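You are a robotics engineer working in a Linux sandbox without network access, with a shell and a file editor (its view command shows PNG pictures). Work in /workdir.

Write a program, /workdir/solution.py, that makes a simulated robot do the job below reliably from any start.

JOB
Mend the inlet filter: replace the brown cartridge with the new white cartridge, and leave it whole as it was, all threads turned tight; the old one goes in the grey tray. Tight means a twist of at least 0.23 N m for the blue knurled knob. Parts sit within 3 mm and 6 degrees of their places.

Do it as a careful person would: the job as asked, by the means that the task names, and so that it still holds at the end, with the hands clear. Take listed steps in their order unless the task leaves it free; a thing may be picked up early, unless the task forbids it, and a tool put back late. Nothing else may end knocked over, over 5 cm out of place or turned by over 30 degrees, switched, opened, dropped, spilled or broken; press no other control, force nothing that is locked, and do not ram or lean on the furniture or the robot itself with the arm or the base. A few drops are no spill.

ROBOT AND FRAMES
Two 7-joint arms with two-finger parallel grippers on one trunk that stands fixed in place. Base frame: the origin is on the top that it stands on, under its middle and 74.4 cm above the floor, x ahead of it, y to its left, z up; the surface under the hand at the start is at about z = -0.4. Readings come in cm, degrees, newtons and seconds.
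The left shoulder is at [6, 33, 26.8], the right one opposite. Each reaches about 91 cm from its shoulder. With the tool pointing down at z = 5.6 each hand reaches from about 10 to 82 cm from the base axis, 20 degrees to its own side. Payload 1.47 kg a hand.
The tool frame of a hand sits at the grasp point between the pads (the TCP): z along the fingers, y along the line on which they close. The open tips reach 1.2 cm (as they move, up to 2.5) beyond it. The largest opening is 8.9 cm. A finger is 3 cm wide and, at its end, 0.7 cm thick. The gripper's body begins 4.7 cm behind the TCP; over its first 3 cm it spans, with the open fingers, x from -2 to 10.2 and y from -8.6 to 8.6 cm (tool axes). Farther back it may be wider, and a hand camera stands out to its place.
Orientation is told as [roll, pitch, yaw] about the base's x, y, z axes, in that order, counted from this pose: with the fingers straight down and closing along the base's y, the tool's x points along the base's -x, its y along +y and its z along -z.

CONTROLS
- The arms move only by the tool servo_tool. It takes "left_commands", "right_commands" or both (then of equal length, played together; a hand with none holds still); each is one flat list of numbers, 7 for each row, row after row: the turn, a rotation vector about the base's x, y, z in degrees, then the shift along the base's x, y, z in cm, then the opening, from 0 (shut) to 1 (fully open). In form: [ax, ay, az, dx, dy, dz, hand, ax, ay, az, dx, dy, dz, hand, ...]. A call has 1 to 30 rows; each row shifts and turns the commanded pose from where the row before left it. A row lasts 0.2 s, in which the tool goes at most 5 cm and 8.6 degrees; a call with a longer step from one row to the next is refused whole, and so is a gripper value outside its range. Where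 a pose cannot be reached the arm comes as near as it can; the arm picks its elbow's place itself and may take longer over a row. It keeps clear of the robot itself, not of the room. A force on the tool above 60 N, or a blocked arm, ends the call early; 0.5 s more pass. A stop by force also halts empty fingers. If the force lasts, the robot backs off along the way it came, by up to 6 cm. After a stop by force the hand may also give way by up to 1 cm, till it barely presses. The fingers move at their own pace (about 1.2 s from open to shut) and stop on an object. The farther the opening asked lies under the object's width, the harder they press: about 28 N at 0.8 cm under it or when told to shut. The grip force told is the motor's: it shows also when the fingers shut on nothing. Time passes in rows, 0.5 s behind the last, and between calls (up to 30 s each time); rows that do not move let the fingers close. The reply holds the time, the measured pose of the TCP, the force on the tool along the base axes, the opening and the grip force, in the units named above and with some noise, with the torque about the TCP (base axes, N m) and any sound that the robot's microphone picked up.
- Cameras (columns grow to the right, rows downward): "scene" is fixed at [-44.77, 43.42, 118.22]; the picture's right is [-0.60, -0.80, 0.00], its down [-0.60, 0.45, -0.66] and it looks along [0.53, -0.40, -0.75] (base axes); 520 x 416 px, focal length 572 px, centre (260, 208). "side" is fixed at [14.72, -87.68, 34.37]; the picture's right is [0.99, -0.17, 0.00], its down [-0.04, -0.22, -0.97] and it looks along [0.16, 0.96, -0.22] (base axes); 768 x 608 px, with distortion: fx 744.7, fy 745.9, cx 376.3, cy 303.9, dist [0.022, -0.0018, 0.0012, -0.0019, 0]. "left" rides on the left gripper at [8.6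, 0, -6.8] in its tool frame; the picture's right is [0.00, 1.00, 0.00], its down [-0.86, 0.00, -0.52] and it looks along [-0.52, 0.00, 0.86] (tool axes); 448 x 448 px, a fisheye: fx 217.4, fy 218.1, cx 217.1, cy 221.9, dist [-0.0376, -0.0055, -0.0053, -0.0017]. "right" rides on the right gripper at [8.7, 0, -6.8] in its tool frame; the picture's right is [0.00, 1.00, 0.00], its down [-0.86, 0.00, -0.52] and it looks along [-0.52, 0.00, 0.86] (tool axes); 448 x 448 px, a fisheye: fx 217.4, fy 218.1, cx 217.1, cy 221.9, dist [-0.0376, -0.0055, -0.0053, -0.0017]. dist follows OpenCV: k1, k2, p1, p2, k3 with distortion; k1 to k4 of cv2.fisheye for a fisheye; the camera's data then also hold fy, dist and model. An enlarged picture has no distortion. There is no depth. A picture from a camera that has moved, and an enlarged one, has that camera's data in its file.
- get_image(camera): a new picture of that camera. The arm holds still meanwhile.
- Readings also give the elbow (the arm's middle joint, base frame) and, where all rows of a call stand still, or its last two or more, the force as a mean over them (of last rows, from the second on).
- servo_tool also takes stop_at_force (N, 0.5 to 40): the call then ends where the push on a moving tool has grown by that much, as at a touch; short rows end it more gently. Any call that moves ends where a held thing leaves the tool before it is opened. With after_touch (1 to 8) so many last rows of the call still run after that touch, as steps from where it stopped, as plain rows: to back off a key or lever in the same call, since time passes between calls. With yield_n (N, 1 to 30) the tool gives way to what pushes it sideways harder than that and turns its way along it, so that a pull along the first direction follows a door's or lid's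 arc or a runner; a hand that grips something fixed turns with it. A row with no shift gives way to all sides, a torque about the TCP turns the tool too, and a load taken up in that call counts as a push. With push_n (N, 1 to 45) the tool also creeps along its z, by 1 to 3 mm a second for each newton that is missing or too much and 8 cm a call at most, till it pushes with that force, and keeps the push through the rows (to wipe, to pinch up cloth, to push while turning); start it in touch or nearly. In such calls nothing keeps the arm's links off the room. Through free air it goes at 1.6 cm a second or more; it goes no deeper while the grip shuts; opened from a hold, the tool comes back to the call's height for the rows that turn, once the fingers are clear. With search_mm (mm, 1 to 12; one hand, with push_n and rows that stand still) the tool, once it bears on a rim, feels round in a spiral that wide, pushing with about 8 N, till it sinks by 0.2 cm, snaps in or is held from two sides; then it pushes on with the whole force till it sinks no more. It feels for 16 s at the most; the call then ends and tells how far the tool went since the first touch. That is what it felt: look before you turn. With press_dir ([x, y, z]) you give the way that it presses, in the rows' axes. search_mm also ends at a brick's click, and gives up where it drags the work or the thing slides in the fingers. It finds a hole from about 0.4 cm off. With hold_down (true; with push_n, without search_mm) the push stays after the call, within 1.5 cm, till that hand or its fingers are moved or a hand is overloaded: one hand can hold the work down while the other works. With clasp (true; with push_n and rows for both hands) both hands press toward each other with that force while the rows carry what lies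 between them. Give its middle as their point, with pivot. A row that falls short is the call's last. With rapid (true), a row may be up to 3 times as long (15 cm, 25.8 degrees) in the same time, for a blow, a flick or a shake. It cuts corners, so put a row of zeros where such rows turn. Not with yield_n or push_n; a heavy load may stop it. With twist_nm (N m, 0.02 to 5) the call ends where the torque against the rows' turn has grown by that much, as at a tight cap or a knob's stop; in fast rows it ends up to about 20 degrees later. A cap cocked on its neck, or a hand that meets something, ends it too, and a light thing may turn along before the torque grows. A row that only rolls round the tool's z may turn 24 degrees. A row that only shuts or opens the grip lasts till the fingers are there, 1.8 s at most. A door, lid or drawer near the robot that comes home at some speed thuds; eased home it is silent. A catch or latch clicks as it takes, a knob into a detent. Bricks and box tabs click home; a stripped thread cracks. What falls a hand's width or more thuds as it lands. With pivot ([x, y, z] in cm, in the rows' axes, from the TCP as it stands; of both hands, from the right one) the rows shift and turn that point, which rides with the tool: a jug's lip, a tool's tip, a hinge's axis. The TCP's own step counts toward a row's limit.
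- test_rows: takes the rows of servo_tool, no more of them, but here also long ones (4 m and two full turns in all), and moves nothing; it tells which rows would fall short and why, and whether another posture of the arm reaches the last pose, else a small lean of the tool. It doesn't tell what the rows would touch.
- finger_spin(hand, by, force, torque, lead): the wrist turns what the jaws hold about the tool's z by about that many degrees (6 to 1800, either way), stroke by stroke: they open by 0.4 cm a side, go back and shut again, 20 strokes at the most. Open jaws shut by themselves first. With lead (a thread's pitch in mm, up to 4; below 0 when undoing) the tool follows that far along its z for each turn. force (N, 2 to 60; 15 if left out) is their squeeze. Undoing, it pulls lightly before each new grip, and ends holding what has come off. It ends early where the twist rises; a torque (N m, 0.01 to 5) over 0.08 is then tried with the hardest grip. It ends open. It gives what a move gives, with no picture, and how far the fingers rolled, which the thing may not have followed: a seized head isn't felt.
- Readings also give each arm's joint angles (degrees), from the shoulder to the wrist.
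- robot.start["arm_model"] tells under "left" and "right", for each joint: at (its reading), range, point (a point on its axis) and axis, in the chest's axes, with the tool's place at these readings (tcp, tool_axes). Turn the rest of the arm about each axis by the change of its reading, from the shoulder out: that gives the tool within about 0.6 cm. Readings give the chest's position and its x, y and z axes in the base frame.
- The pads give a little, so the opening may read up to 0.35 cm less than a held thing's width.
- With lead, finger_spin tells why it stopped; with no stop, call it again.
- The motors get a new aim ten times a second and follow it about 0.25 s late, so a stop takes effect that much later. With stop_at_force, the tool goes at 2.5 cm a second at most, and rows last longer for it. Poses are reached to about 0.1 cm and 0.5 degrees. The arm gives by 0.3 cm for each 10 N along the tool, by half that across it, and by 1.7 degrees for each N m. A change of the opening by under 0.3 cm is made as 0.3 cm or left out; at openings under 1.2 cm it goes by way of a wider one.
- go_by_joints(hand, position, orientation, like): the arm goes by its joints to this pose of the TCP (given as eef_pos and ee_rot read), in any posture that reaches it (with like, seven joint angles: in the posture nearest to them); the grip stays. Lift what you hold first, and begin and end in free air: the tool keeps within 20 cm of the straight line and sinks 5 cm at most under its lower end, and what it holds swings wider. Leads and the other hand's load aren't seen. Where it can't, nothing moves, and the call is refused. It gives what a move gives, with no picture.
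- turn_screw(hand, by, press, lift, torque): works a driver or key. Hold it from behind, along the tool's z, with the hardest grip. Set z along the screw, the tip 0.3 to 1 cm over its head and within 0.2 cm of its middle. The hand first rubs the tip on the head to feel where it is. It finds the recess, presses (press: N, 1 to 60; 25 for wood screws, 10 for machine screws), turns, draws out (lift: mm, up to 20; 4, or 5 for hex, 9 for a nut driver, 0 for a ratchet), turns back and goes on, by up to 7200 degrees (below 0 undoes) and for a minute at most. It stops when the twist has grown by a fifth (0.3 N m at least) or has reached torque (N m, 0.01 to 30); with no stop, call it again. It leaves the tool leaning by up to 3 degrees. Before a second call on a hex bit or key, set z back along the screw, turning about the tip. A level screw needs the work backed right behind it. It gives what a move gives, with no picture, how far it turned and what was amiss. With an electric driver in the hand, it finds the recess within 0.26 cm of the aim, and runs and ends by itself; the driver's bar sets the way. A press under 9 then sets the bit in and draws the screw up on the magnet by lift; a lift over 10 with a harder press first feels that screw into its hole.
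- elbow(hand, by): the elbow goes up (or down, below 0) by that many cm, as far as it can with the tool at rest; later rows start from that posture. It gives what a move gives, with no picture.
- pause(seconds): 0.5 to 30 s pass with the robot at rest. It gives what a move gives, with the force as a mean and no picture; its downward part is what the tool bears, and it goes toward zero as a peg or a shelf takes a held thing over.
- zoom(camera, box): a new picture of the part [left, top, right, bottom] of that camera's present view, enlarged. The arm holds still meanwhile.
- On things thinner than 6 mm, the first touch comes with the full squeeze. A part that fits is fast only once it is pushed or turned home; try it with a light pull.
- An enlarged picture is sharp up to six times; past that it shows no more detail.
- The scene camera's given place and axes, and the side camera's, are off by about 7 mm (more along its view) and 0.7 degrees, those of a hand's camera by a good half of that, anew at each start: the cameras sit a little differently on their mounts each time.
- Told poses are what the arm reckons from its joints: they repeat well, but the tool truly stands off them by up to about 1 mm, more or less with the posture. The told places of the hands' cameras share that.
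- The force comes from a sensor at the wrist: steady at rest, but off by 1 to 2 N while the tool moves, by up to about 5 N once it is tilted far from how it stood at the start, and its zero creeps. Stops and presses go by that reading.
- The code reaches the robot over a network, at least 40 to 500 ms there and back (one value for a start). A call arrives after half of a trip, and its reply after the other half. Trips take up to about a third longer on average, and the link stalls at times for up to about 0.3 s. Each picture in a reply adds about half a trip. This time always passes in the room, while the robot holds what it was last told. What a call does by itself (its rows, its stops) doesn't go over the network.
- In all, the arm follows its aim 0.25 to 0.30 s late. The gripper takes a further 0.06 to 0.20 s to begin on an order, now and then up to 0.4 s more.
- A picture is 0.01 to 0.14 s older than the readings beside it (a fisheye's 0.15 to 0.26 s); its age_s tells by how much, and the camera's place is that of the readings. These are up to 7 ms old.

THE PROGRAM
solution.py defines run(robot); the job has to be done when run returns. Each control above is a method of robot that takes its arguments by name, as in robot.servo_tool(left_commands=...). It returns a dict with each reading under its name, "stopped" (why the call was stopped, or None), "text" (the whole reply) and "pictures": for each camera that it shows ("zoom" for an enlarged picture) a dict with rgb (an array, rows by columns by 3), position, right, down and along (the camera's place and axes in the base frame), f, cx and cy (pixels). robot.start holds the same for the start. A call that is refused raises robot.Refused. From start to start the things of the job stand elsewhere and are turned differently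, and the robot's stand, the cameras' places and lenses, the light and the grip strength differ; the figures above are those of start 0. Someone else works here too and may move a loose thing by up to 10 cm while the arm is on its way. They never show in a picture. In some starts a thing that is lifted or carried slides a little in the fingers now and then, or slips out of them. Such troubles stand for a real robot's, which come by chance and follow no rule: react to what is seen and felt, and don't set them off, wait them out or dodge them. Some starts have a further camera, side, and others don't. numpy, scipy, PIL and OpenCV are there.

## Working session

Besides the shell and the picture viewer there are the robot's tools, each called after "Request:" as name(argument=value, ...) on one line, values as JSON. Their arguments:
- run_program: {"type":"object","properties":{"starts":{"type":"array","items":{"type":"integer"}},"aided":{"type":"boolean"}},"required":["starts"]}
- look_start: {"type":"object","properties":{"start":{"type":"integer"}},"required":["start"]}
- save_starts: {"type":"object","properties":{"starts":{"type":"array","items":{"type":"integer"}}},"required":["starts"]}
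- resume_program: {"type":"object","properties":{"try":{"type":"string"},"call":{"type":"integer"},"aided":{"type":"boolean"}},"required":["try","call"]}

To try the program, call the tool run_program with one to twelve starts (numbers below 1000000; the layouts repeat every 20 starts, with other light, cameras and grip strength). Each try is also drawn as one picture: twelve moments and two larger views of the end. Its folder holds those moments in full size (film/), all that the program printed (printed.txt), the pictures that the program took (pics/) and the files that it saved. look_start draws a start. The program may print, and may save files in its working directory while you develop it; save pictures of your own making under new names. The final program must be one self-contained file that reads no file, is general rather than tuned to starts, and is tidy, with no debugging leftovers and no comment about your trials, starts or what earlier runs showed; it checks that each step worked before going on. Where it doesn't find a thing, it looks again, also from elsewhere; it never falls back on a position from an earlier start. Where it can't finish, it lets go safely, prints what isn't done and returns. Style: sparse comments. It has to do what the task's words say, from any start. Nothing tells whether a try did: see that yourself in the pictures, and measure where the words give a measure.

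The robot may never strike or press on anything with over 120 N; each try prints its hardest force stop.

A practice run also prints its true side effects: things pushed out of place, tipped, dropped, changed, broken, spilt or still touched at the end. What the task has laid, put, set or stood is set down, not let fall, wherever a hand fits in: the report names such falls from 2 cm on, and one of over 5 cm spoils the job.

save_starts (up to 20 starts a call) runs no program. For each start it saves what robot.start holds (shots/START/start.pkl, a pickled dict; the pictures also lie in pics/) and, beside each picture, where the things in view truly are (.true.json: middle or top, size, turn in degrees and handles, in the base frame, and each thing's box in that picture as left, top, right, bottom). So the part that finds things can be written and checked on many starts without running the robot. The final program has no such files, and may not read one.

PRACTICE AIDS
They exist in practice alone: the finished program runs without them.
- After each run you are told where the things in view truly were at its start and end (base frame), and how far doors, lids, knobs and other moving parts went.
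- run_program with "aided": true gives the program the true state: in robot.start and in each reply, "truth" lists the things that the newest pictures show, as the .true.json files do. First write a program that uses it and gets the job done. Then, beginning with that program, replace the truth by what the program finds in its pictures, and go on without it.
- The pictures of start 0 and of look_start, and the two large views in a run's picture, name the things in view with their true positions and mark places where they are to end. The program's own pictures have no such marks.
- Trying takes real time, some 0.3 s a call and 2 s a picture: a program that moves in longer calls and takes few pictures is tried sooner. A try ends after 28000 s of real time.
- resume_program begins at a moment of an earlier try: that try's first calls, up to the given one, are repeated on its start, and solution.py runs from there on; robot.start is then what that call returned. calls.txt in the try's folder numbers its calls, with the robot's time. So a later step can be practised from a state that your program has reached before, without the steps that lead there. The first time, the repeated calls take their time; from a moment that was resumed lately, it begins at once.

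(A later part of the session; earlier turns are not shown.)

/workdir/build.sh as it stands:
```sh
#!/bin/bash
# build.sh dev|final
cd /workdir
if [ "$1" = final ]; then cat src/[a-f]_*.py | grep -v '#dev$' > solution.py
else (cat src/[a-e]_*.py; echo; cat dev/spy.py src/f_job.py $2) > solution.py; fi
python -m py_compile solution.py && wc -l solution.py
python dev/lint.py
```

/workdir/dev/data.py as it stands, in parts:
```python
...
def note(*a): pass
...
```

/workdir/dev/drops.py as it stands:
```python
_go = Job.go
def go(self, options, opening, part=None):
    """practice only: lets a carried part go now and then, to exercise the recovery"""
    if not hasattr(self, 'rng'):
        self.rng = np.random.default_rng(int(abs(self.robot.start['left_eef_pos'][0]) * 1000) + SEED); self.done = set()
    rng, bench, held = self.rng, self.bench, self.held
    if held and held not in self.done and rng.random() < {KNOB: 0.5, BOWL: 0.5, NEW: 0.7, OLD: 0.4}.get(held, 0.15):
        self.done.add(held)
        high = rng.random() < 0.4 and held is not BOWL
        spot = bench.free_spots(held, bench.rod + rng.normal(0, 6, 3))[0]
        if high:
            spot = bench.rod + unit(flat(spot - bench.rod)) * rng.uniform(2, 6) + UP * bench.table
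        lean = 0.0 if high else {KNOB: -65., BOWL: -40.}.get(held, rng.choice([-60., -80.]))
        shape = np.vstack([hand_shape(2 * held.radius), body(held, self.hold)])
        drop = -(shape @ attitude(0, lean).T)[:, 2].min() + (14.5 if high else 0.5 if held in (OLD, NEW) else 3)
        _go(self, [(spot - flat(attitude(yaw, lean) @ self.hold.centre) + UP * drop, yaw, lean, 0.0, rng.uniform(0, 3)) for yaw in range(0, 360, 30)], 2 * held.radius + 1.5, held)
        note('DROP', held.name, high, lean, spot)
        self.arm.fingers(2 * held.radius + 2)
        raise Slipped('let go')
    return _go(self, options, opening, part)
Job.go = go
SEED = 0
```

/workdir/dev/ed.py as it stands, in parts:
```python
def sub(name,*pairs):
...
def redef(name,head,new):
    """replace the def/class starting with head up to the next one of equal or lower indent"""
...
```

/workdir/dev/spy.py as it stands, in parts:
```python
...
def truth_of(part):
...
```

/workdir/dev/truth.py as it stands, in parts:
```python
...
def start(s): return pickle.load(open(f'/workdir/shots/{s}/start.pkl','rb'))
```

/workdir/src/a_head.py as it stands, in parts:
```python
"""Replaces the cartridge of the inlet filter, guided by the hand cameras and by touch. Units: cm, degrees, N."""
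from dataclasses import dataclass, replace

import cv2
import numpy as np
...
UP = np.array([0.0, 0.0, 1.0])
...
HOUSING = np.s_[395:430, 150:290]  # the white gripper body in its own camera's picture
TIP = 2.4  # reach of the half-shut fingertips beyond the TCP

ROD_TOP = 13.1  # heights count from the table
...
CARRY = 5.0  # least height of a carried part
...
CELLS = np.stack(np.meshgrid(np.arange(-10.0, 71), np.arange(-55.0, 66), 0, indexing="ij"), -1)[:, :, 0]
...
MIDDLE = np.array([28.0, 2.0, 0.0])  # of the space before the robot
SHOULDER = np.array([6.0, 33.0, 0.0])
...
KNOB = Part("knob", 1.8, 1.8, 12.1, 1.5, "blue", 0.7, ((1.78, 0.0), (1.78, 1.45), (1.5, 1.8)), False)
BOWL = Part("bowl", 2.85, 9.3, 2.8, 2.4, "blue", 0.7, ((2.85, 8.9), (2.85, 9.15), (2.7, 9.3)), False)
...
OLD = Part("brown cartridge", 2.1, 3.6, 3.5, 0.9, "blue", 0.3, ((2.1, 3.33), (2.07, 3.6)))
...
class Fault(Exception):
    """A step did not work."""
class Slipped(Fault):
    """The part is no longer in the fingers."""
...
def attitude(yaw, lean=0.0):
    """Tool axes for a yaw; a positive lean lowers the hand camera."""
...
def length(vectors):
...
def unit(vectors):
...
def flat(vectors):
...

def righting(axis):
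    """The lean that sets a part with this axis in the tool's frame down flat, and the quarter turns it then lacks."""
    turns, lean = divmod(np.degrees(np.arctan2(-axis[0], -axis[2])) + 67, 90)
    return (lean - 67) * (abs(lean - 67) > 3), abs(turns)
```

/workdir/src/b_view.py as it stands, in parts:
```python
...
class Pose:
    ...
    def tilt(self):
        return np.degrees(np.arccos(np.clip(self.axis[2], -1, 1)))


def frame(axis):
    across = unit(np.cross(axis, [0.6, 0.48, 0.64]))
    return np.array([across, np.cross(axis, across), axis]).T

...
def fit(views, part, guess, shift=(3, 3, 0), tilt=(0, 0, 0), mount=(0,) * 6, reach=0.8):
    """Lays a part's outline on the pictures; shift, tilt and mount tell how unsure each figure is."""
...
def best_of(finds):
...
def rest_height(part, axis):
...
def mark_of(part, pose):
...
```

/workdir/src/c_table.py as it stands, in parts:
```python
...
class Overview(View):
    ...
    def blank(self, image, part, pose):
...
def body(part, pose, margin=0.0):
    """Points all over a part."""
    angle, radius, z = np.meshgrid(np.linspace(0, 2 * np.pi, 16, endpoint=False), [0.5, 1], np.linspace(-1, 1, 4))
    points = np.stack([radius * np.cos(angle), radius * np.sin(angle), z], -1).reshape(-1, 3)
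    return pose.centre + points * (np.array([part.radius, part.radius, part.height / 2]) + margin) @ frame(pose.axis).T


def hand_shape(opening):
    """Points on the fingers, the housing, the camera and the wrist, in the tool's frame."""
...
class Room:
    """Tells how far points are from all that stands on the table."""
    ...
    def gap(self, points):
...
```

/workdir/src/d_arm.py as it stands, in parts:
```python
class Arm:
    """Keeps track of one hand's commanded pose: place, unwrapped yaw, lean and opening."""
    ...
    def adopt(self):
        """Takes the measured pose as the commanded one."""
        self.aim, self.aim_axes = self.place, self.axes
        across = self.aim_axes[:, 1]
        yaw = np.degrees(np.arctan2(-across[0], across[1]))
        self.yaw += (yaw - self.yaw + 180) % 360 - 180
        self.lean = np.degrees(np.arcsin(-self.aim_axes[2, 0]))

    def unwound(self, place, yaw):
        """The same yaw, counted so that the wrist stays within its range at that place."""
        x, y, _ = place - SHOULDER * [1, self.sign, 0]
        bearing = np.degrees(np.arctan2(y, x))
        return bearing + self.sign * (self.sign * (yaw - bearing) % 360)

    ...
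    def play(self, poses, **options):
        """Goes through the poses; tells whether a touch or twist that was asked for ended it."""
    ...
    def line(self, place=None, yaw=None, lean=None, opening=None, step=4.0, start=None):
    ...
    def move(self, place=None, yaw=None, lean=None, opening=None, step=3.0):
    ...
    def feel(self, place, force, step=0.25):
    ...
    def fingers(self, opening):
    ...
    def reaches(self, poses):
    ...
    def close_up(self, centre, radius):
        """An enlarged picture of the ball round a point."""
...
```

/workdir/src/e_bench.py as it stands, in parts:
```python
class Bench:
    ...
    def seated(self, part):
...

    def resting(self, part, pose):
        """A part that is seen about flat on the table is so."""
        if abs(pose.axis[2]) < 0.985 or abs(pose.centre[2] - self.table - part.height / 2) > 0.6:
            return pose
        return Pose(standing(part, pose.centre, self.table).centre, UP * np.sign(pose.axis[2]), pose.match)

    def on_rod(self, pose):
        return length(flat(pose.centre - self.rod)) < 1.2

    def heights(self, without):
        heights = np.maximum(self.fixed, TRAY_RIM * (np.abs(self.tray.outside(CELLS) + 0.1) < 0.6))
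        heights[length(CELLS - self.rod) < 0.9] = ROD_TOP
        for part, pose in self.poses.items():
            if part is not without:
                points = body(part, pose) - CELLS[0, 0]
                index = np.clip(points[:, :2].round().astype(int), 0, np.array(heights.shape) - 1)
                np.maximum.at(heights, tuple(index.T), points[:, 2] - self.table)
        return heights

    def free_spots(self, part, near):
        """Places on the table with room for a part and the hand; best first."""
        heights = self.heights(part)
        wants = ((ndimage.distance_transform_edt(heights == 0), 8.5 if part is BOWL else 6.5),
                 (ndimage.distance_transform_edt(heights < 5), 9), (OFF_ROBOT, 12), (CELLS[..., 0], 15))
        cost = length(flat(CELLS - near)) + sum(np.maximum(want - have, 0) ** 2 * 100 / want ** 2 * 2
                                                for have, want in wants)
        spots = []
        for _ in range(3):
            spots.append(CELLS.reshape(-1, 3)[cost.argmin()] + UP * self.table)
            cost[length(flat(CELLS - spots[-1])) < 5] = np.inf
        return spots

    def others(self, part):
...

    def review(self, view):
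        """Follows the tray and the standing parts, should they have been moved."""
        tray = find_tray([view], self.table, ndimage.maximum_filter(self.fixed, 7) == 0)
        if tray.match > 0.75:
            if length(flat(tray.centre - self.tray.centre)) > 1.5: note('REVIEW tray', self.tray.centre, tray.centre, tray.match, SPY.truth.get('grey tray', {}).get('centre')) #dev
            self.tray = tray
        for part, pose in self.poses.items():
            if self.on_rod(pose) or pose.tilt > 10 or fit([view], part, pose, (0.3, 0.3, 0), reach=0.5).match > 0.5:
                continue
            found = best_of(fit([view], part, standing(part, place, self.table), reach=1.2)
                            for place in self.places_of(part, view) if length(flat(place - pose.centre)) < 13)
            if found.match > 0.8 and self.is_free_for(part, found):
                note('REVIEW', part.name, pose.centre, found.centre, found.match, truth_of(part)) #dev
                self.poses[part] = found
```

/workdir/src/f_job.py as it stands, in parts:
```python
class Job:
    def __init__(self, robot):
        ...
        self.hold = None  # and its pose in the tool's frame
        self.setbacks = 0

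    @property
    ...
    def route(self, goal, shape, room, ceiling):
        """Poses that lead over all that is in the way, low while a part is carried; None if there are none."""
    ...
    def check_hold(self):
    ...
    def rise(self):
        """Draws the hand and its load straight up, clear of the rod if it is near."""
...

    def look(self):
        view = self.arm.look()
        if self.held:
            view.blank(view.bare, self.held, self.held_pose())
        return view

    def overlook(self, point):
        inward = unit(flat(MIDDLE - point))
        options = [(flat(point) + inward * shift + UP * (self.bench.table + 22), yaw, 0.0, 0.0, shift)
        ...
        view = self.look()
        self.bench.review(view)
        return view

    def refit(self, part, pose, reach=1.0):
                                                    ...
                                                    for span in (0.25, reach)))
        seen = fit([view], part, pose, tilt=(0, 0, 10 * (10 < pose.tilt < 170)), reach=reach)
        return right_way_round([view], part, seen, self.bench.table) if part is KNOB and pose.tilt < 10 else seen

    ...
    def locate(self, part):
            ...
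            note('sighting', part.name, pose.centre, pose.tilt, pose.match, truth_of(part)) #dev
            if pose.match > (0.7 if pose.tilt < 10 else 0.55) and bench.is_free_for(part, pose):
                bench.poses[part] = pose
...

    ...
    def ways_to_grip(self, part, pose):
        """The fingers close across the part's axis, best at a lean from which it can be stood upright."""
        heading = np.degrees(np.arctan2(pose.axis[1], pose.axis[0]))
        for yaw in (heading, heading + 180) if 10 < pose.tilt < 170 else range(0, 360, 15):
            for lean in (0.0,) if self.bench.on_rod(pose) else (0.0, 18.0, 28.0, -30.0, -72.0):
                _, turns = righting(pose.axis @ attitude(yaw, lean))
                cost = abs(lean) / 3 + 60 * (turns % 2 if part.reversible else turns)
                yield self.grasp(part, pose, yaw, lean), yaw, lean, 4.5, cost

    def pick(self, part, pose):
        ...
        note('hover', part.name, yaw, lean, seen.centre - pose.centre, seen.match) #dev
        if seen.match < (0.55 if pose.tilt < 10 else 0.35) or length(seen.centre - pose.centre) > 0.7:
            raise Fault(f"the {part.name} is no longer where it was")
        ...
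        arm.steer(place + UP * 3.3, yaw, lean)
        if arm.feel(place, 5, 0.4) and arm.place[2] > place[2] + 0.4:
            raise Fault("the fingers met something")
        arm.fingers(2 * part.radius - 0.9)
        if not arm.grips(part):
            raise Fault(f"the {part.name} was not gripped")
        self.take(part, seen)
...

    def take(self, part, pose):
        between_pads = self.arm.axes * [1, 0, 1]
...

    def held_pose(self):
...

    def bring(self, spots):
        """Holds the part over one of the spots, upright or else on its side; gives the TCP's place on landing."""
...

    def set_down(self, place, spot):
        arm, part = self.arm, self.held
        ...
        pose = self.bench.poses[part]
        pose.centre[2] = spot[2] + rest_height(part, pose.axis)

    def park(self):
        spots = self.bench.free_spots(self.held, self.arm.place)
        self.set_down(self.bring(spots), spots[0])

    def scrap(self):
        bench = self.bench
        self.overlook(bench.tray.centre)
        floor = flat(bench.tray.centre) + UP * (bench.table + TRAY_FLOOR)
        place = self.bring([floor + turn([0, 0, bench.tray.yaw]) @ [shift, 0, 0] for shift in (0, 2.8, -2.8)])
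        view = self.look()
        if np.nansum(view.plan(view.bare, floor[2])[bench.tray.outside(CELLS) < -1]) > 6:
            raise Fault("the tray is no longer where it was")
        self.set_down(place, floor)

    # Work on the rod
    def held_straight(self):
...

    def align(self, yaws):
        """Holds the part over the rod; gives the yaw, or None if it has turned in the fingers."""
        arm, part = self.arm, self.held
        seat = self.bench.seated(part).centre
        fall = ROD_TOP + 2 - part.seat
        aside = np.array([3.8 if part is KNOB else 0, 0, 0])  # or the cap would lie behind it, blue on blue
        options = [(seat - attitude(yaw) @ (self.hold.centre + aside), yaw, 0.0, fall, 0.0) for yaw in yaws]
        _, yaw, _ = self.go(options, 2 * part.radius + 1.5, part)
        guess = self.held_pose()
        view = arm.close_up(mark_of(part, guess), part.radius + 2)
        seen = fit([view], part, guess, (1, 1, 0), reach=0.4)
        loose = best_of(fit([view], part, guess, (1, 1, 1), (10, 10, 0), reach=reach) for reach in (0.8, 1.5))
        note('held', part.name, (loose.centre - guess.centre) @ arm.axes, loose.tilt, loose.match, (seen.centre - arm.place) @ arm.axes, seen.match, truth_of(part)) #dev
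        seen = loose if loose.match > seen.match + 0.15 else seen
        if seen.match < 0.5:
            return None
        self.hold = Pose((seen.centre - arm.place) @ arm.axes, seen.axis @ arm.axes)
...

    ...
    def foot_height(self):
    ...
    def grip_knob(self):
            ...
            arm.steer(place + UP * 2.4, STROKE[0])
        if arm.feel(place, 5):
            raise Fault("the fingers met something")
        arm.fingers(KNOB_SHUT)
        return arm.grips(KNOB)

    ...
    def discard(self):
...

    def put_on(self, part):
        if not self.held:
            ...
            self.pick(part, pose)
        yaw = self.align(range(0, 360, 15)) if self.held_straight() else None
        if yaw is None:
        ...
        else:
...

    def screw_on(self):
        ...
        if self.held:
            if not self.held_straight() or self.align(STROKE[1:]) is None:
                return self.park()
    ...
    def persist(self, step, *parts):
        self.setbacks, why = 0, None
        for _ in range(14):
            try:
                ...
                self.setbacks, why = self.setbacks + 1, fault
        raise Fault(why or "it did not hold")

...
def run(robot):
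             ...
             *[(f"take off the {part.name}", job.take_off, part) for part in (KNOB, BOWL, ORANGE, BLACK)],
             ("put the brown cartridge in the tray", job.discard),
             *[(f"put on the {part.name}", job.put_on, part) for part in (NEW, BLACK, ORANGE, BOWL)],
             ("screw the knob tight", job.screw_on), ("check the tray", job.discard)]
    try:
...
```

View /workdir/dev/m.png

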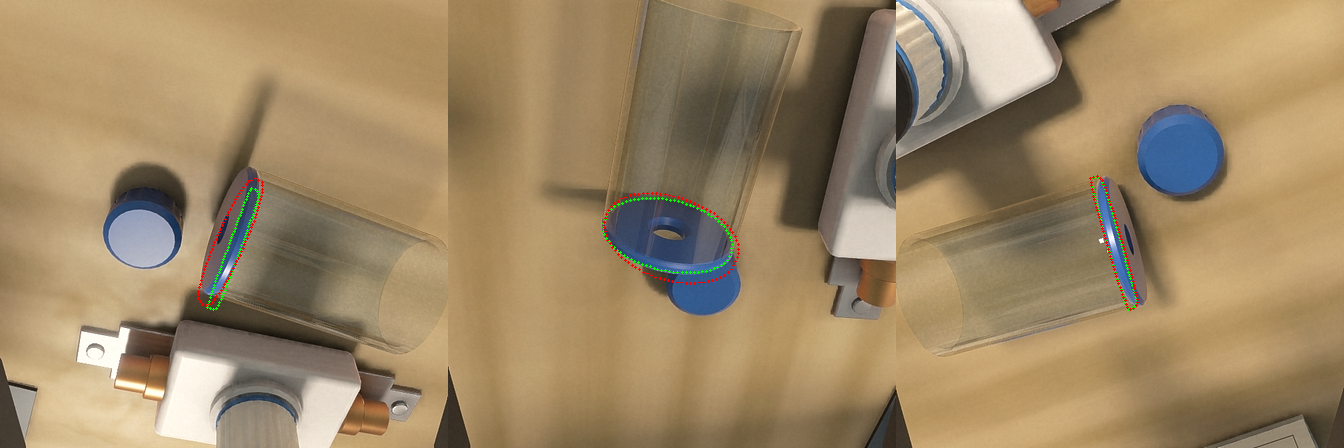

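```bash
cd /workdir/dev && cat > e5.py <<'EOF'
from ed import *
redef('e_bench','def resting(self, part, pose):','''
    def resting(self, part, pose):
        """A part that is seen about flat on the table, on an end or on its side, is so."""
        axis = unit(pose.axis * UP if abs(pose.axis[2]) > 0.7 else flat(pose.axis))
        centre = flat(pose.centre) + UP * (self.table + rest_height(part, axis))
        slack = 1.0 if part is BOWL else 0.45
        return Pose(centre, axis, pose.match) if axis @ pose.axis > 0.985 and length(centre - pose.centre) < slack else pose
''')
sub('e_bench','''    def free_spots(self, part, near):
        """Places on the table with room for a part and the hand; best first."""''','''    def room(self, without):
        return Room(self.heights(without), self.table)

    def free_spots(self, part, near, elbow_room):
        """Places on the table with room for a part and the hand; best first."""''','heights < 5), 9)','heights < 5), elbow_room)')
redef('f_job','def go(self, options, opening, part=None):','''
    def ranked(self, options, hand, room):
        """Those of the options (place, yaw, lean, hover, cost) that leave room for the hand, cheapest first."""
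        ranked = []
        for place, yaw, lean, hover, cost in options:
            yaw, axes = self.arm.unwound(place, yaw), attitude(yaw, lean)
            points = place + hand @ axes.T
            if room.gap(points + UP * hover) > 0.5:
                stretch = length(flat(place - WRIST * axes[:, 2] - SHOULDER))
                cost += 2 * max(2.5 - room.gap(points), 0) ** 2 + 70 * (room.gap(points[hand[:, 2] < -3]) < 0.2)
                cost += abs(yaw - self.favoured_yaw) / 60 + max(abs(stretch - 38) - 20, 0) / 2
                ranked.append((place, yaw, lean, hover, cost))
        return sorted(ranked, key=lambda option: option[-1])

    def go(self, options, opening, part=None):
        """Goes to the best of the options, and stops by its hover above it."""
        arm, hand, room = self.arm, hand_shape(opening), self.bench.room(part)
        options = self.ranked(options, hand, room)
        if self.held:
            shape, opening = np.vstack([hand, body(self.held, self.hold)]), arm.opening
        else:
            shape, room = hand, self.bench.room(None)
        for ceiling in (24, 36):
            for place, yaw, lean, hover, _ in options:
                poses = self.route((place + UP * hover, yaw, lean, opening), shape, room, ceiling)
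                if poses and arm.reaches(poses + arm.line(place, start=poses[-1])):
                    arm.play(poses + poses[-1:])
                    self.check_hold()
                    return place, yaw, lean
        raise Fault("there is no clear way")
''')
sub('a_head','TIP = 2.4','WRIST = 24.0  # its distance behind the TCP\nTIP = 2.4')
sub('f_job','(0.7 if pose.tilt < 10 else 0.55)','(0.4 if pose.lies else 0.7)',
'10 * (10 < pose.tilt < 170)','10 * pose.lies','if 10 < pose.tilt < 170 else','if pose.lies else',
'''        if seen.match < (0.55 if pose.tilt < 10 else 0.35) or length(seen.centre - pose.centre) > 0.7:''',
'''        if seen.match < (0.3 if pose.lies else 0.55) or length(mark_of(part, seen) - mark_of(part, pose)) > 0.7:''',
'''        if arm.feel(place, 5, 0.4) and arm.place[2] > place[2] + 0.4:
''','''        if arm.feel(place, 5, 0.4) and arm.place[2] > place[2] + 0.4:
            self.barred_yaws.append(yaw)
            if pose.lies:
                self.roll_clear(part, seen)
''','''                cost = abs(lean) / 3 + 60 * (turns % 2 if part.reversible else turns)
''','''                cost = abs(lean) / 3 + 60 * (turns % 2 if part.reversible else turns)
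                cost += sum(15 * np.cos(np.radians(yaw - barred)) ** 6 for barred in self.barred_yaws)
''','''    def take(self, part, pose):''','''    def roll_clear(self, part, pose):
        """Draws a lying part by its top away from what it lies against."""
        arm, room = self.arm, self.bench.room(part)
        side = unit(np.cross(pose.axis, UP))
        side = max(side, -side, key=lambda way: room.gap(body(part, pose) + 2.5 * way))
        top = pose.centre - side + UP * (rest_height(part, pose.axis) + TIP)
        self.rise()
        self.go([(top, heading_of(way), 0.0, 2.5, 0.0) for way in (side, -side)], 1.4, part)
        if arm.feel(top - UP, 3):
            arm.play(arm.line(arm.aim + 4.2 * side, step=0.3), push_n=4)
            arm.adopt()

    def take(self, part, pose):''','heading = np.degrees(np.arctan2(pose.axis[1], pose.axis[0]))','heading = heading_of(pose.axis)',
'''        self.setbacks = 0
''','''        self.setbacks, self.barred_yaws = 0, []  # within the present step
''','self.setbacks, why = 0, None','self.setbacks, self.barred_yaws, why = 0, [], None','"it did not hold"','"too many attempts came to nothing"','range(14)','range(16)',
'''        if arm.feel(place, 5):
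            raise Fault("the fingers met something")
''','''        if arm.feel(place, 5):
            return False
''','''    def put_on(self, part):''','''    def clear_rod(self):
        """The rest need not wait for a brown cartridge that has got away; the last step sees to it."""
        astray = self.setbacks > 4 and not self.held and not self.bench.on_rod(self.bench.poses[OLD])
        return astray or self.discard()

    def put_on(self, part):''','("put the brown cartridge in the tray", job.discard),','("take out the brown cartridge", job.clear_rod),',
'("check the tray", job.discard)','("have the brown cartridge in the tray", job.discard)')
sub('b_view','''        return np.degrees(np.arccos(np.clip(self.axis[2], -1, 1)))
''','''        return np.degrees(np.arccos(np.clip(self.axis[2], -1, 1)))

    @property
    def lies(self):
        return 10 < self.tilt < 170
''')
sub('a_head','def righting(','''def heading_of(vector):
    return np.degrees(np.arctan2(vector[1], vector[0]))


def righting(''')
sub('d_arm','''        across = self.aim_axes[:, 1]
        yaw = np.degrees(np.arctan2(-across[0], across[1]))
''','''        yaw = heading_of(self.aim_axes[:, 1]) - 90
''','''        x, y, _ = place - SHOULDER * [1, self.sign, 0]
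        bearing = np.degrees(np.arctan2(y, x))
''','''        bearing = heading_of(place - SHOULDER * [1, self.sign, 0])
''')
redef('f_job','def bring(self, spots):','''
    def inspect_hold(self):
        """Looks how the part sits in the fingers; tells whether that could be made out."""
        arm, part, guess = self.arm, self.held, self.held_pose()
        view = arm.close_up(mark_of(part, guess), part.radius + 2)
        seen = fit([view], part, guess, (1, 1, 0), reach=0.4)
        slid = best_of(fit([view], part, guess, (1, 1, 1), (10, 10, 0), reach=reach) for reach in (0.8, 1.5))
        note('held', part.name, (slid.centre - guess.centre) @ arm.axes, slid.tilt, slid.match, (seen.centre - arm.place) @ arm.axes, seen.match, truth_of(part), 'SLID' * bool(slid.match > seen.match + 0.15)) #dev
        seen = slid if slid.match > seen.match + 0.15 else seen
        if seen.match > 0.5:
            self.hold = Pose((seen.centre - arm.place) @ arm.axes, seen.axis @ arm.axes)
        return seen.match > 0.5

    def bring(self, spots):
        """Holds the part over one of the spots, upright or else on its side; gives the TCP's place on landing."""
        part, hold, hand = self.held, self.hold, hand_shape(2 * self.held.radius + 1.5)
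        lean, turns = righting(hold.axis)
        drop = -(np.vstack([hand, body(part, hold)]) @ attitude(0, lean).T)[:, 2].min()
        room, options = self.bench.room(part), []
        for (rank, spot), yaw in product(enumerate(spots), range(0, 360, 15)):
            axes, cost = attitude(yaw, lean), 3.0 * rank
            if turns:
                laid = Pose(spot + UP * rest_height(part, axes @ hold.axis), axes @ hold.axis)
                cost += min((way[-1] for way in self.ranked(self.ways_to_grip(part, laid), hand, room)), default=200)
            options.append((spot - flat(axes @ hold.centre) + UP * drop, yaw, lean, CARRY, cost))
        return self.go(options, 2 * part.radius + 1.5, part)[0]
''')
redef('f_job','def park(self):','''
    def park(self):
        lean, turns = righting(self.hold.axis)
        near, elbow_room = (MIDDLE, 14) if turns or lean < -35 else (self.arm.place, 9)
        spots = self.bench.free_spots(self.held, near, elbow_room)
        place, hold = self.bring(spots), self.hold
        self.bench.review(self.look())
        self.inspect_hold()
        still_free = self.bench.free_spots(self.held, near, elbow_room)
        if max(length(spots[0] - still_free[0]) / 6, length(hold.centre - self.hold.centre),
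               4 * length(hold.axis - self.hold.axis)) > 0.5:
            place = self.bring(still_free)
        self.set_down(place, self.bench.table)
''')
sub('f_job','def set_down(self, place, spot):','def set_down(self, place, ground):','spot[2] + rest_height(part, pose.axis)\n','ground + rest_height(part, pose.axis)\n','self.set_down(place, floor)','self.set_down(place, floor[2])')
sub('a_head','import dataclass, replace\n','import dataclass, replace\nfrom itertools import product\n')
redef('f_job','def align(self, yaws):','''
    def align(self, yaws):
        """Holds the part over the rod; gives the yaw, or None if it is not straight in the fingers."""
        part = self.held
        if not self.held_straight():
            return None
        seat = self.bench.seated(part).centre
        fall = ROD_TOP + 2 - part.seat
        aside = np.array([3.8 if part is KNOB else 0, 0, 0])  # or the cap would lie behind it, blue on blue
        options = [(seat - attitude(yaw) @ (self.hold.centre + aside), yaw, 0.0, fall, 0.0) for yaw in yaws]
        _, yaw, _ = self.go(options, 2 * part.radius + 1.5, part)
        if not (self.inspect_hold() and self.held_straight()):
            return None
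        self.arm.move(seat + UP * fall - attitude(yaw) @ self.hold.centre, step=1.5)
        return yaw
''')
sub('f_job','self.align(range(0, 360, 15)) if self.held_straight() else None','self.align(range(0, 360, 15))','if not self.held_straight() or self.align(','if self.align(')
sub('e_bench','''    def review(self, view):
        """Follows''','''    def review(self, view, held):
        """Follows''','''        for part, pose in self.poses.items():
            if self.on_rod(pose) or pose.tilt''','''        for part, pose in self.others(held):
            if self.on_rod(pose) or pose.tilt''','''        for part, pose in self.poses.items():
            if part is not without:
                points = body(part, pose) - CELLS[0, 0]
                index = np.clip(points[:, :2].round().astype(int), 0, np.array(heights.shape) - 1)
                np.maximum.at(heights, tuple(index.T), points[:, 2] - self.table)
''','''        for part, pose in self.others(without):
            points = body(part, pose) - CELLS[0, 0]
            index = np.clip(points[:, :2].round().astype(int), 0, np.array(heights.shape) - 1)
            np.maximum.at(heights, tuple(index.T), points[:, 2] - self.table)
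''')
sub('c_table','np.linspace(-1, 1, 4)','np.linspace(-1, 1, 10)')
redef('f_job','def look(self):','''
    def look(self):
        view = self.arm.look()
        if self.held:
            self.bench.poses[self.held] = self.held_pose()
            view.blank(view.bare, self.held, self.held_pose())
        return view
''')
sub('f_job','self.bench.review(view)','self.bench.review(view, self.held)','self.bench.review(self.look())','self.bench.review(self.look(), self.held)')
EOF
python e5.py; python - <<'EOF'
s=open('drops.py').read()
s=s.replace("Job.go = go","""Job.go = go
_feel = Arm.feel
def rod_drop(name):
    orig = getattr(Job, name)
    def f(self, *a):
        if self.held and self.bench.on_rod(self.held_pose()) and (name, self.held) not in self.done and self.rng.random() < 0.12:
            self.done.add((name, self.held))
            if name == 'rise': self.arm.move(self.arm.aim + UP * self.rng.uniform(0.3, 1.0) * (14.3 - self.foot_height()), step=0.5)
            note('DROP rod', name, self.held.name)
            self.arm.fingers(2 * self.held.radius + 2)
            raise Slipped('let go')
        return orig(self, *a)
    setattr(Job, name, f)
for n in ('rise', 'slide_on', 'start_thread'): rod_drop(n)""")
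open('drops.py','w').write(s)
EOF
cd .. && ./build.sh final && ./build.sh dev dev/drops.py
```

```text
1202 solution.py
unused ['run']
long [574, 726]
1297 solution.py
ARGS 1272 .free_spots
```

```bash
cd /workdir && sed -i 's/rng.normal(0, 6, 3))\[0\]/rng.normal(0, 6, 3), 9)[0]/' dev/drops.py && ./build.sh dev dev/drops.py
```

```text
1297 solution.py
```

Request:
run_program(starts=[5,7,10,11,14,18], aided=true)

```text
start 5: the program crashed; ended at 174 s after 84 calls; force stops 0; side effects: wf knob is still touched; picture: runs/025_start5/film.png
truly, at the start (base frame, cm): white cartridge middle [27.3, 2.7, 1.6], turned 75.0 degrees; black carbon ring middle [24.4, 18.4, 8.1], turned -94.0 degrees; orange softener ring middle [24.4, 18.4, 10.2], turned -94.0 degrees; clear filter bowl middle [24.4, 18.4, 7.3], turned -94.0 degrees; blue knurled knob middle [24.4, 18.4, 12.9], turned 44.0 degrees; brown cartridge middle [24.4, 18.4, 5.1], turned -94.0 degrees; scrap top [24.1, -13.7, 0.2], turned -94.0 degrees; leaflet middle [49.3, 12.7, 13.1], turned -97.0 degrees; grey tray middle [24.1, -13.7, 1.3], turned -94.0 degrees
truly, at the end (base frame, cm): white cartridge middle [27.3, 2.7, 1.6], turned 75.0 degrees; black carbon ring middle [24.4, 18.4, 8.1], turned -94.0 degrees; orange softener ring middle [24.4, 18.4, 10.2], turned -94.0 degrees; clear filter bowl middle [24.4, 18.4, 7.3], turned -94.0 degrees; blue knurled knob middle [24.3, 18.4, 14.6], turned 47.0 degrees; brown cartridge middle [24.4, 18.4, 5.1], turned -94.0 degrees; scrap top [24.1, -13.7, 0.2], turned -94.0 degrees; leaflet middle [49.3, 12.7, 13.1], turned -97.0 degrees; grey tray middle [24.1, -13.7, 1.3], turned -94.0 degrees
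Traceback (most recent call last):
  File "solution.py", line 1252, in run
    job.persist(*steps[0][1:])
    ~~~~~~~~~~~^^^^^^^^^^^^^^^
  File "solution.py", line 1217, in persist
    if step(*parts):
       ~~~~^^^^^^^^
  File "solution.py", line 1151, in take_off
    self.pick(part, pose)
    ~~~~~~~~~^^^^^^^^^^^^
  File "solution.py", line 889, in pick
    return self.unscrew()
           ~~~~~~~~~~~~^^
  File "solution.py", line 1084, in unscrew
    return self.rise()
           ~~~~~~~~~^^
  File "solution.py", line 1288, in f
    if self.held and self.bench.on_rod(self.held_pose()) and (name, self.held) not in self.done and self.rng.random() < 0.12:
                                                                                      ^^^^^^^^^
AttributeError: 'Job' object has no attribute 'done'

start 7: the program crashed; ended at 166 s after 79 calls; force stops 0; side effects: wf knob is still touched; picture: runs/025_start7/film.png
truly, at the start (base frame, cm): white cartridge middle [10.0, 6.2, 1.1], turned 34.0 degrees; black carbon ring middle [18.8, 17.1, 7.6], turned -97.0 degrees; orange softener ring middle [18.8, 17.1, 9.6], turned -97.0 degrees; clear filter bowl middle [18.8, 17.1, 6.7], turned -97.0 degrees; blue knurled knob middle [18.8, 17.1, 12.3], turned 115.0 degrees; brown cartridge middle [18.8, 17.1, 4.6], turned -97.0 degrees; scrap top [17.0, -14.9, -0.3], turned -97.0 degrees; leaflet middle [44.7, 27.5, 12.5], turned -83.0 degrees
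truly, at the end (base frame, cm): white cartridge middle [10.0, 6.2, 1.1], turned 34.0 degrees; black carbon ring middle [18.8, 17.1, 7.6], turned -97.0 degrees; orange softener ring middle [18.8, 17.1, 9.6], turned -97.0 degrees; clear filter bowl middle [18.8, 17.1, 6.7], turned -97.0 degrees; blue knurled knob middle [18.7, 17.1, 14.1], turned -65.0 degrees; brown cartridge middle [18.8, 17.1, 4.6], turned -97.0 degrees; scrap top [17.0, -14.9, -0.3], turned -97.0 degrees; leaflet middle [44.7, 27.5, 12.5], turned -83.0 degrees; grey tray middle [17.0, -14.9, 0.8], turned -97.0 degrees
Traceback (most recent call last):
  File "solution.py", line 1252, in run
    job.persist(*steps[0][1:])
    ~~~~~~~~~~~^^^^^^^^^^^^^^^
  File "solution.py", line 1217, in persist
    if step(*parts):
       ~~~~^^^^^^^^
  File "solution.py", line 1151, in take_off
    self.pick(part, pose)
    ~~~~~~~~~^^^^^^^^^^^^
  File "solution.py", line 889, in pick
    return self.unscrew()
           ~~~~~~~~~~~~^^
  File "solution.py", line 1084, in unscrew
    return self.rise()
           ~~~~~~~~~^^
  File "solution.py", line 1288, in f
    if self.held and self.bench.on_rod(self.held_pose()) and (name, self.held) not in self.done and self.rng.random() < 0.12:
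                                                                                      ^^^^^^^^^
AttributeError: 'Job' object has no attribute 'done'

start 10: the program crashed; ended at 192 s after 79 calls; force stops 0; side effects: wf knob is still touched; picture: runs/025_start10/film.png
truly, at the start (base frame, cm): white cartridge middle [12.4, 4.2, 1.7], turned 33.0 degrees; black carbon ring middle [25.3, 9.0, 8.2], turned -93.0 degrees; orange softener ring middle [25.3, 9.0, 10.3], turned -93.0 degrees; clear filter bowl middle [25.3, 9.0, 7.4], turned -93.0 degrees; blue knurled knob middle [25.3, 9.0, 13.0], turned 154.0 degrees; brown cartridge middle [25.3, 9.0, 5.2], turned -93.0 degrees; scrap top [25.9, -23.0, 0.3], turned -93.0 degrees; grey tray middle [25.9, -23.0, 1.4], turned -93.0 degrees; leaflet middle [60.7, 18.4, 13.2], turned -112.0 degrees
truly, at the end (base frame, cm): white cartridge middle [12.4, 4.2, 1.7], turned 33.0 degrees; black carbon ring middle [25.3, 9.0, 8.2], turned -93.0 degrees; orange softener ring middle [25.3, 9.0, 10.3], turned -93.0 degrees; clear filter bowl middle [25.3, 9.0, 7.4], turned -93.0 degrees; blue knurled knob middle [25.4, 9.0, 14.7], turned -26.0 degrees; brown cartridge middle [25.3, 9.0, 5.2], turned -93.0 degrees; scrap top [25.9, -23.0, 0.3], turned -93.0 degrees; grey tray middle [25.9, -23.0, 1.4], turned -93.0 degrees; leaflet middle [60.7, 18.4, 13.2], turned -112.0 degrees
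Traceback (most recent call last):
  File "solution.py", line 1252, in run
    job.persist(*steps[0][1:])
    ~~~~~~~~~~~^^^^^^^^^^^^^^^
  File "solution.py", line 1217, in persist
    if step(*parts):
       ~~~~^^^^^^^^
  File "solution.py", line 1151, in take_off
    self.pick(part, pose)
    ~~~~~~~~~^^^^^^^^^^^^
  File "solution.py", line 889, in pick
    return self.unscrew()
           ~~~~~~~~~~~~^^
  File "solution.py", line 1084, in unscrew
    return self.rise()
           ~~~~~~~~~^^
  File "solution.py", line 1288, in f
    if self.held and self.bench.on_rod(self.held_pose()) and (name, self.held) not in self.done and self.rng.random() < 0.12:
                                                                                      ^^^^^^^^^
AttributeError: 'Job' object has no attribute 'done'

start 11: the program crashed; ended at 205 s after 89 calls; force stops 0; side effects: wf knob is still touched; picture: runs/025_start11/film.png
truly, at the start (base frame, cm): white cartridge middle [15.5, 7.8, 1.0], turned 54.0 degrees; black carbon ring middle [23.2, 12.9, 7.5], turned -86.0 degrees; orange softener ring middle [23.2, 12.9, 9.6], turned -86.0 degrees; clear filter bowl middle [23.2, 12.9, 6.7], turned -86.0 degrees; blue knurled knob middle [23.2, 12.9, 12.2], turned -86.0 degrees; brown cartridge middle [23.2, 12.9, 4.5], turned -86.0 degrees; scrap top [27.5, -18.9, -0.4], turned -86.0 degrees; leaflet middle [56.9, 18.6, 12.5], turned -77.0 degrees; grey tray middle [27.5, -18.9, 0.7], turned -86.0 degrees
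truly, at the end (base frame, cm): white cartridge middle [15.5, 7.8, 1.0], turned 54.0 degrees; black carbon ring middle [23.2, 12.9, 7.5], turned -86.0 degrees; orange softener ring middle [23.2, 12.9, 9.6], turned -86.0 degrees; clear filter bowl middle [23.2, 12.9, 6.7], turned -86.0 degrees; blue knurled knob middle [23.1, 12.8, 14.0], turned 89.0 degrees; brown cartridge middle [23.2, 12.9, 4.5], turned -86.0 degrees; scrap top [27.5, -18.9, -0.4], turned -86.0 degrees; leaflet middle [56.9, 18.6, 12.5], turned -77.0 degrees; grey tray middle [27.5, -18.9, 0.7], turned -86.0 degrees
Traceback (most recent call last):
  File "solution.py", line 1252, in run
    job.persist(*steps[0][1:])
    ~~~~~~~~~~~^^^^^^^^^^^^^^^
  File "solution.py", line 1217, in persist
    if step(*parts):
       ~~~~^^^^^^^^
  File "solution.py", line 1151, in take_off
    self.pick(part, pose)
    ~~~~~~~~~^^^^^^^^^^^^
  File "solution.py", line 889, in pick
    return self.unscrew()
           ~~~~~~~~~~~~^^
  File "solution.py", line 1084, in unscrew
    return self.rise()
           ~~~~~~~~~^^
  File "solution.py", line 1288, in f
    if self.held and self.bench.on_rod(self.held_pose()) and (name, self.held) not in self.done and self.rng.random() < 0.12:
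                                                                                      ^^^^^^^^^
AttributeError: 'Job' object has no attribute 'done'

start 14: the program crashed; ended at 159 s after 74 calls; force stops 0; side effects: wf knob is still touched; picture: runs/025_start14/film.png
truly, at the start (base frame, cm): white cartridge middle [35.7, 1.0, 1.4], turned 103.0 degrees; black carbon ring middle [26.6, 7.1, 7.9], turned -97.0 degrees; orange softener ring middle [26.6, 7.1, 10.0], turned -97.0 degrees; clear filter bowl middle [26.6, 7.1, 7.1], turned -97.0 degrees; blue knurled knob middle [26.6, 7.1, 12.8], turned 77.0 degrees; brown cartridge middle [26.6, 7.1, 4.9], turned -97.0 degrees; scrap top [24.9, -24.9, 0.0], turned -97.0 degrees; leaflet middle [60.5, -6.0, 12.9], turned -114.0 degrees; grey tray middle [24.9, -24.9, 1.1], turned -97.0 degrees
truly, at the end (base frame, cm): white cartridge middle [35.7, 1.0, 1.4], turned 103.0 degrees; black carbon ring middle [26.6, 7.1, 7.9], turned -97.0 degrees; orange softener ring middle [26.6, 7.1, 10.0], turned -97.0 degrees; clear filter bowl middle [26.6, 7.1, 7.1], turned -97.0 degrees; blue knurled knob middle [26.6, 7.1, 14.4], turned 79.0 degrees; brown cartridge middle [26.6, 7.1, 4.9], turned -97.0 degrees; scrap top [24.9, -24.9, 0.0], turned -97.0 degrees; grey tray middle [24.9, -24.9, 1.1], turned -97.0 degrees; leaflet middle [60.5, -6.0, 12.9], turned -114.0 degrees
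Traceback (most recent call last):
  File "solution.py", line 1252, in run
    job.persist(*steps[0][1:])
    ~~~~~~~~~~~^^^^^^^^^^^^^^^
  File "solution.py", line 1217, in persist
    if step(*parts):
       ~~~~^^^^^^^^
  File "solution.py", line 1151, in take_off
    self.pick(part, pose)
    ~~~~~~~~~^^^^^^^^^^^^
  File "solution.py", line 889, in pick
    return self.unscrew()
           ~~~~~~~~~~~~^^
  File "solution.py", line 1084, in unscrew
    return self.rise()
           ~~~~~~~~~^^
  File "solution.py", line 1288, in f
    if self.held and self.bench.on_rod(self.held_pose()) and (name, self.held) not in self.done and self.rng.random() < 0.12:
                                                                                      ^^^^^^^^^
AttributeError: 'Job' object has no attribute 'done'

start 18: the program crashed; ended at 160 s after 69 calls; force stops 0; side effects: wf knob is still touched; picture: runs/025_start18/film.png
truly, at the start (base frame, cm): white cartridge middle [27.4, 0.7, 0.9], turned 148.0 degrees; black carbon ring middle [22.9, 12.1, 7.4], turned -94.0 degrees; orange softener ring middle [22.9, 12.1, 9.4], turned -94.0 degrees; clear filter bowl middle [22.9, 12.1, 6.5], turned -94.0 degrees; blue knurled knob middle [22.9, 12.1, 12.4], turned -159.0 degrees; brown cartridge middle [22.9, 12.1, 4.4], turned -94.0 degrees; scrap top [21.7, -12.9, -0.5], turned 77.0 degrees; leaflet middle [46.5, 15.4, 12.4], turned -86.0 degrees; grey tray middle [21.7, -12.9, 0.6], turned 77.0 degrees
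truly, at the end (base frame, cm): white cartridge middle [27.4, 0.7, 0.9], turned 148.0 degrees; black carbon ring middle [22.9, 12.1, 7.4], turned -94.0 degrees; orange softener ring middle [22.9, 12.1, 9.4], turned -94.0 degrees; clear filter bowl middle [22.9, 12.1, 6.5], turned -94.0 degrees; blue knurled knob middle [22.9, 12.1, 13.9], turned 23.0 degrees; brown cartridge middle [22.9, 12.1, 4.4], turned -94.0 degrees; scrap top [21.7, -12.9, -0.5], turned 77.0 degrees; leaflet middle [46.5, 15.4, 12.4], turned -86.0 degrees; grey tray middle [21.7, -12.9, 0.6], turned 77.0 degrees
Traceback (most recent call last):
  File "solution.py", line 1252, in run
    job.persist(*steps[0][1:])
    ~~~~~~~~~~~^^^^^^^^^^^^^^^
  File "solution.py", line 1217, in persist
    if step(*parts):
       ~~~~^^^^^^^^
  File "solution.py", line 1151, in take_off
    self.pick(part, pose)
    ~~~~~~~~~^^^^^^^^^^^^
  File "solution.py", line 889, in pick
    return self.unscrew()
           ~~~~~~~~~~~~^^
  File "solution.py", line 1084, in unscrew
    return self.rise()
           ~~~~~~~~~^^
  File "solution.py", line 1288, in f
    if self.held and self.bench.on_rod(self.held_pose()) and (name, self.held) not in self.done and self.rng.random() < 0.12:
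                                                                                      ^^^^^^^^^
AttributeError: 'Job' object has no attribute 'done'
```

```bash
cd /workdir && python - <<'EOF'
s=open('dev/drops.py').read()
s=s.replace("""    if not hasattr(self, 'rng'):
        self.rng = np.random.default_rng(int(abs(self.robot.start['left_eef_pos'][0]) * 1000) + SEED); self.done = set()
""","")
s+='''
_init = Job.__init__
def init(self, robot):
    _init(self, robot)
    self.rng = np.random.default_rng(int(abs(self.robot.start['left_eef_pos'][0]) * 1000) + SEED); self.done = set()
Job.__init__ = init
_run = run
def run(robot):
    try: _run(robot)
    except Exception:
        import traceback; note('CRASH', traceback.format_exc()); print('CRASH')
'''
open('dev/drops.py','w').write(s)
EOF
./build.sh dev dev/drops.py
```

```text
1306 solution.py
```

Request:
run_program(starts=[5,7,10,11], aided=true)

```text
start 5: the program ran to its end; ended at 954 s after 644 calls; force stops 0; side effects: none; picture: runs/026_start5/film.png
truly, at the start (base frame, cm): white cartridge middle [27.3, 2.7, 1.6], turned 75.0 degrees; black carbon ring middle [24.4, 18.4, 8.1], turned -94.0 degrees; orange softener ring middle [24.4, 18.4, 10.2], turned -94.0 degrees; clear filter bowl middle [24.4, 18.4, 7.3], turned -94.0 degrees; blue knurled knob middle [24.4, 18.4, 12.9], turned 44.0 degrees; brown cartridge middle [24.4, 18.4, 5.1], turned -94.0 degrees; scrap top [24.1, -13.7, 0.2], turned -94.0 degrees; leaflet middle [49.3, 12.7, 13.1], turned -97.0 degrees; grey tray middle [24.1, -13.7, 1.3], turned -94.0 degrees
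truly, at the end (base frame, cm): white cartridge middle [24.4, 18.3, 5.1], turned 75.0 degrees; black carbon ring middle [24.4, 18.3, 8.1], turned -34.0 degrees; orange softener ring middle [24.4, 18.4, 10.2], turned -3.0 degrees; clear filter bowl middle [24.4, 18.4, 7.3], turned 155.0 degrees; blue knurled knob middle [24.4, 18.4, 12.8], turned 80.0 degrees; brown cartridge middle [25.1, -14.0, 2.0], turned 19.0 degrees; scrap top [24.1, -13.7, 0.2], turned -94.0 degrees; leaflet middle [49.3, 12.7, 13.1], turned -97.0 degrees; grey tray middle [24.1, -13.7, 1.3], turned -94.0 degrees
Done.

start 7: the program ran to its end; ended at 692 s after 398 calls; force stops 0; side effects: none; picture: runs/026_start7/film.png
truly, at the start (base frame, cm): white cartridge middle [10.0, 6.2, 1.1], turned 34.0 degrees; black carbon ring middle [18.8, 17.1, 7.6], turned -97.0 degrees; orange softener ring middle [18.8, 17.1, 9.6], turned -97.0 degrees; clear filter bowl middle [18.8, 17.1, 6.7], turned -97.0 degrees; blue knurled knob middle [18.8, 17.1, 12.3], turned 115.0 degrees; brown cartridge middle [18.8, 17.1, 4.6], turned -97.0 degrees; scrap top [17.0, -14.9, -0.3], turned -97.0 degrees; leaflet middle [44.7, 27.5, 12.5], turned -83.0 degrees
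truly, at the end (base frame, cm): white cartridge middle [18.8, 17.0, 4.6], turned 33.0 degrees; black carbon ring middle [18.8, 17.0, 7.6], turned -96.0 degrees; orange softener ring middle [18.8, 17.0, 9.6], turned -97.0 degrees; clear filter bowl middle [18.8, 17.1, 6.7], turned -98.0 degrees; blue knurled knob middle [18.8, 17.1, 12.3], turned 138.0 degrees; brown cartridge middle [16.9, -15.0, 1.5], turned -97.0 degrees; scrap top [17.0, -14.9, -0.3], turned -97.0 degrees; grey tray middle [17.0, -14.9, 0.8], turned -97.0 degrees; leaflet middle [44.7, 27.5, 12.5], turned -83.0 degrees
Done.

start 10: the program ran to its end; ended at 1054 s after 512 calls; force stops 0; side effects: none; picture: runs/026_start10/film.png
truly, at the start (base frame, cm): white cartridge middle [12.4, 4.2, 1.7], turned 33.0 degrees; black carbon ring middle [25.3, 9.0, 8.2], turned -93.0 degrees; orange softener ring middle [25.3, 9.0, 10.3], turned -93.0 degrees; clear filter bowl middle [25.3, 9.0, 7.4], turned -93.0 degrees; blue knurled knob middle [25.3, 9.0, 13.0], turned 154.0 degrees; brown cartridge middle [25.3, 9.0, 5.2], turned -93.0 degrees; scrap top [25.9, -23.0, 0.3], turned -93.0 degrees; grey tray middle [25.9, -23.0, 1.4], turned -93.0 degrees; leaflet middle [60.7, 18.4, 13.2], turned -112.0 degrees
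truly, at the end (base frame, cm): 
Done.

start 11: the program ran to its end; ended at 883 s after 474 calls; force stops 0; side effects: none; picture: runs/026_start11/film.png
truly, at the start (base frame, cm): white cartridge middle [15.5, 7.8, 1.0], turned 54.0 degrees; black carbon ring middle [23.2, 12.9, 7.5], turned -86.0 degrees; orange softener ring middle [23.2, 12.9, 9.6], turned -86.0 degrees; clear filter bowl middle [23.2, 12.9, 6.7], turned -86.0 degrees; blue knurled knob middle [23.2, 12.9, 12.2], turned -86.0 degrees; brown cartridge middle [23.2, 12.9, 4.5], turned -86.0 degrees; scrap top [27.5, -18.9, -0.4], turned -86.0 degrees; leaflet middle [56.9, 18.6, 12.5], turned -77.0 degrees; grey tray middle [27.5, -18.9, 0.7], turned -86.0 degrees
truly, at the end (base frame, cm): white cartridge middle [23.2, 12.9, 4.5], turned 98.0 degrees; black carbon ring middle [23.1, 12.8, 7.5], turned -87.0 degrees; orange softener ring middle [23.1, 12.9, 9.6], turned -89.0 degrees; clear filter bowl middle [23.2, 12.9, 6.7], turned -29.0 degrees; blue knurled knob middle [23.2, 12.9, 12.2], turned -119.0 degrees; brown cartridge middle [28.0, -19.0, 1.4], turned -81.0 degrees; scrap top [27.5, -18.9, -0.4], turned -86.0 degrees; grey tray middle [27.5, -18.9, 0.7], turned -86.0 degrees; leaflet middle [57.2, 18.7, 12.5], turned -76.0 degrees
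Done.
```

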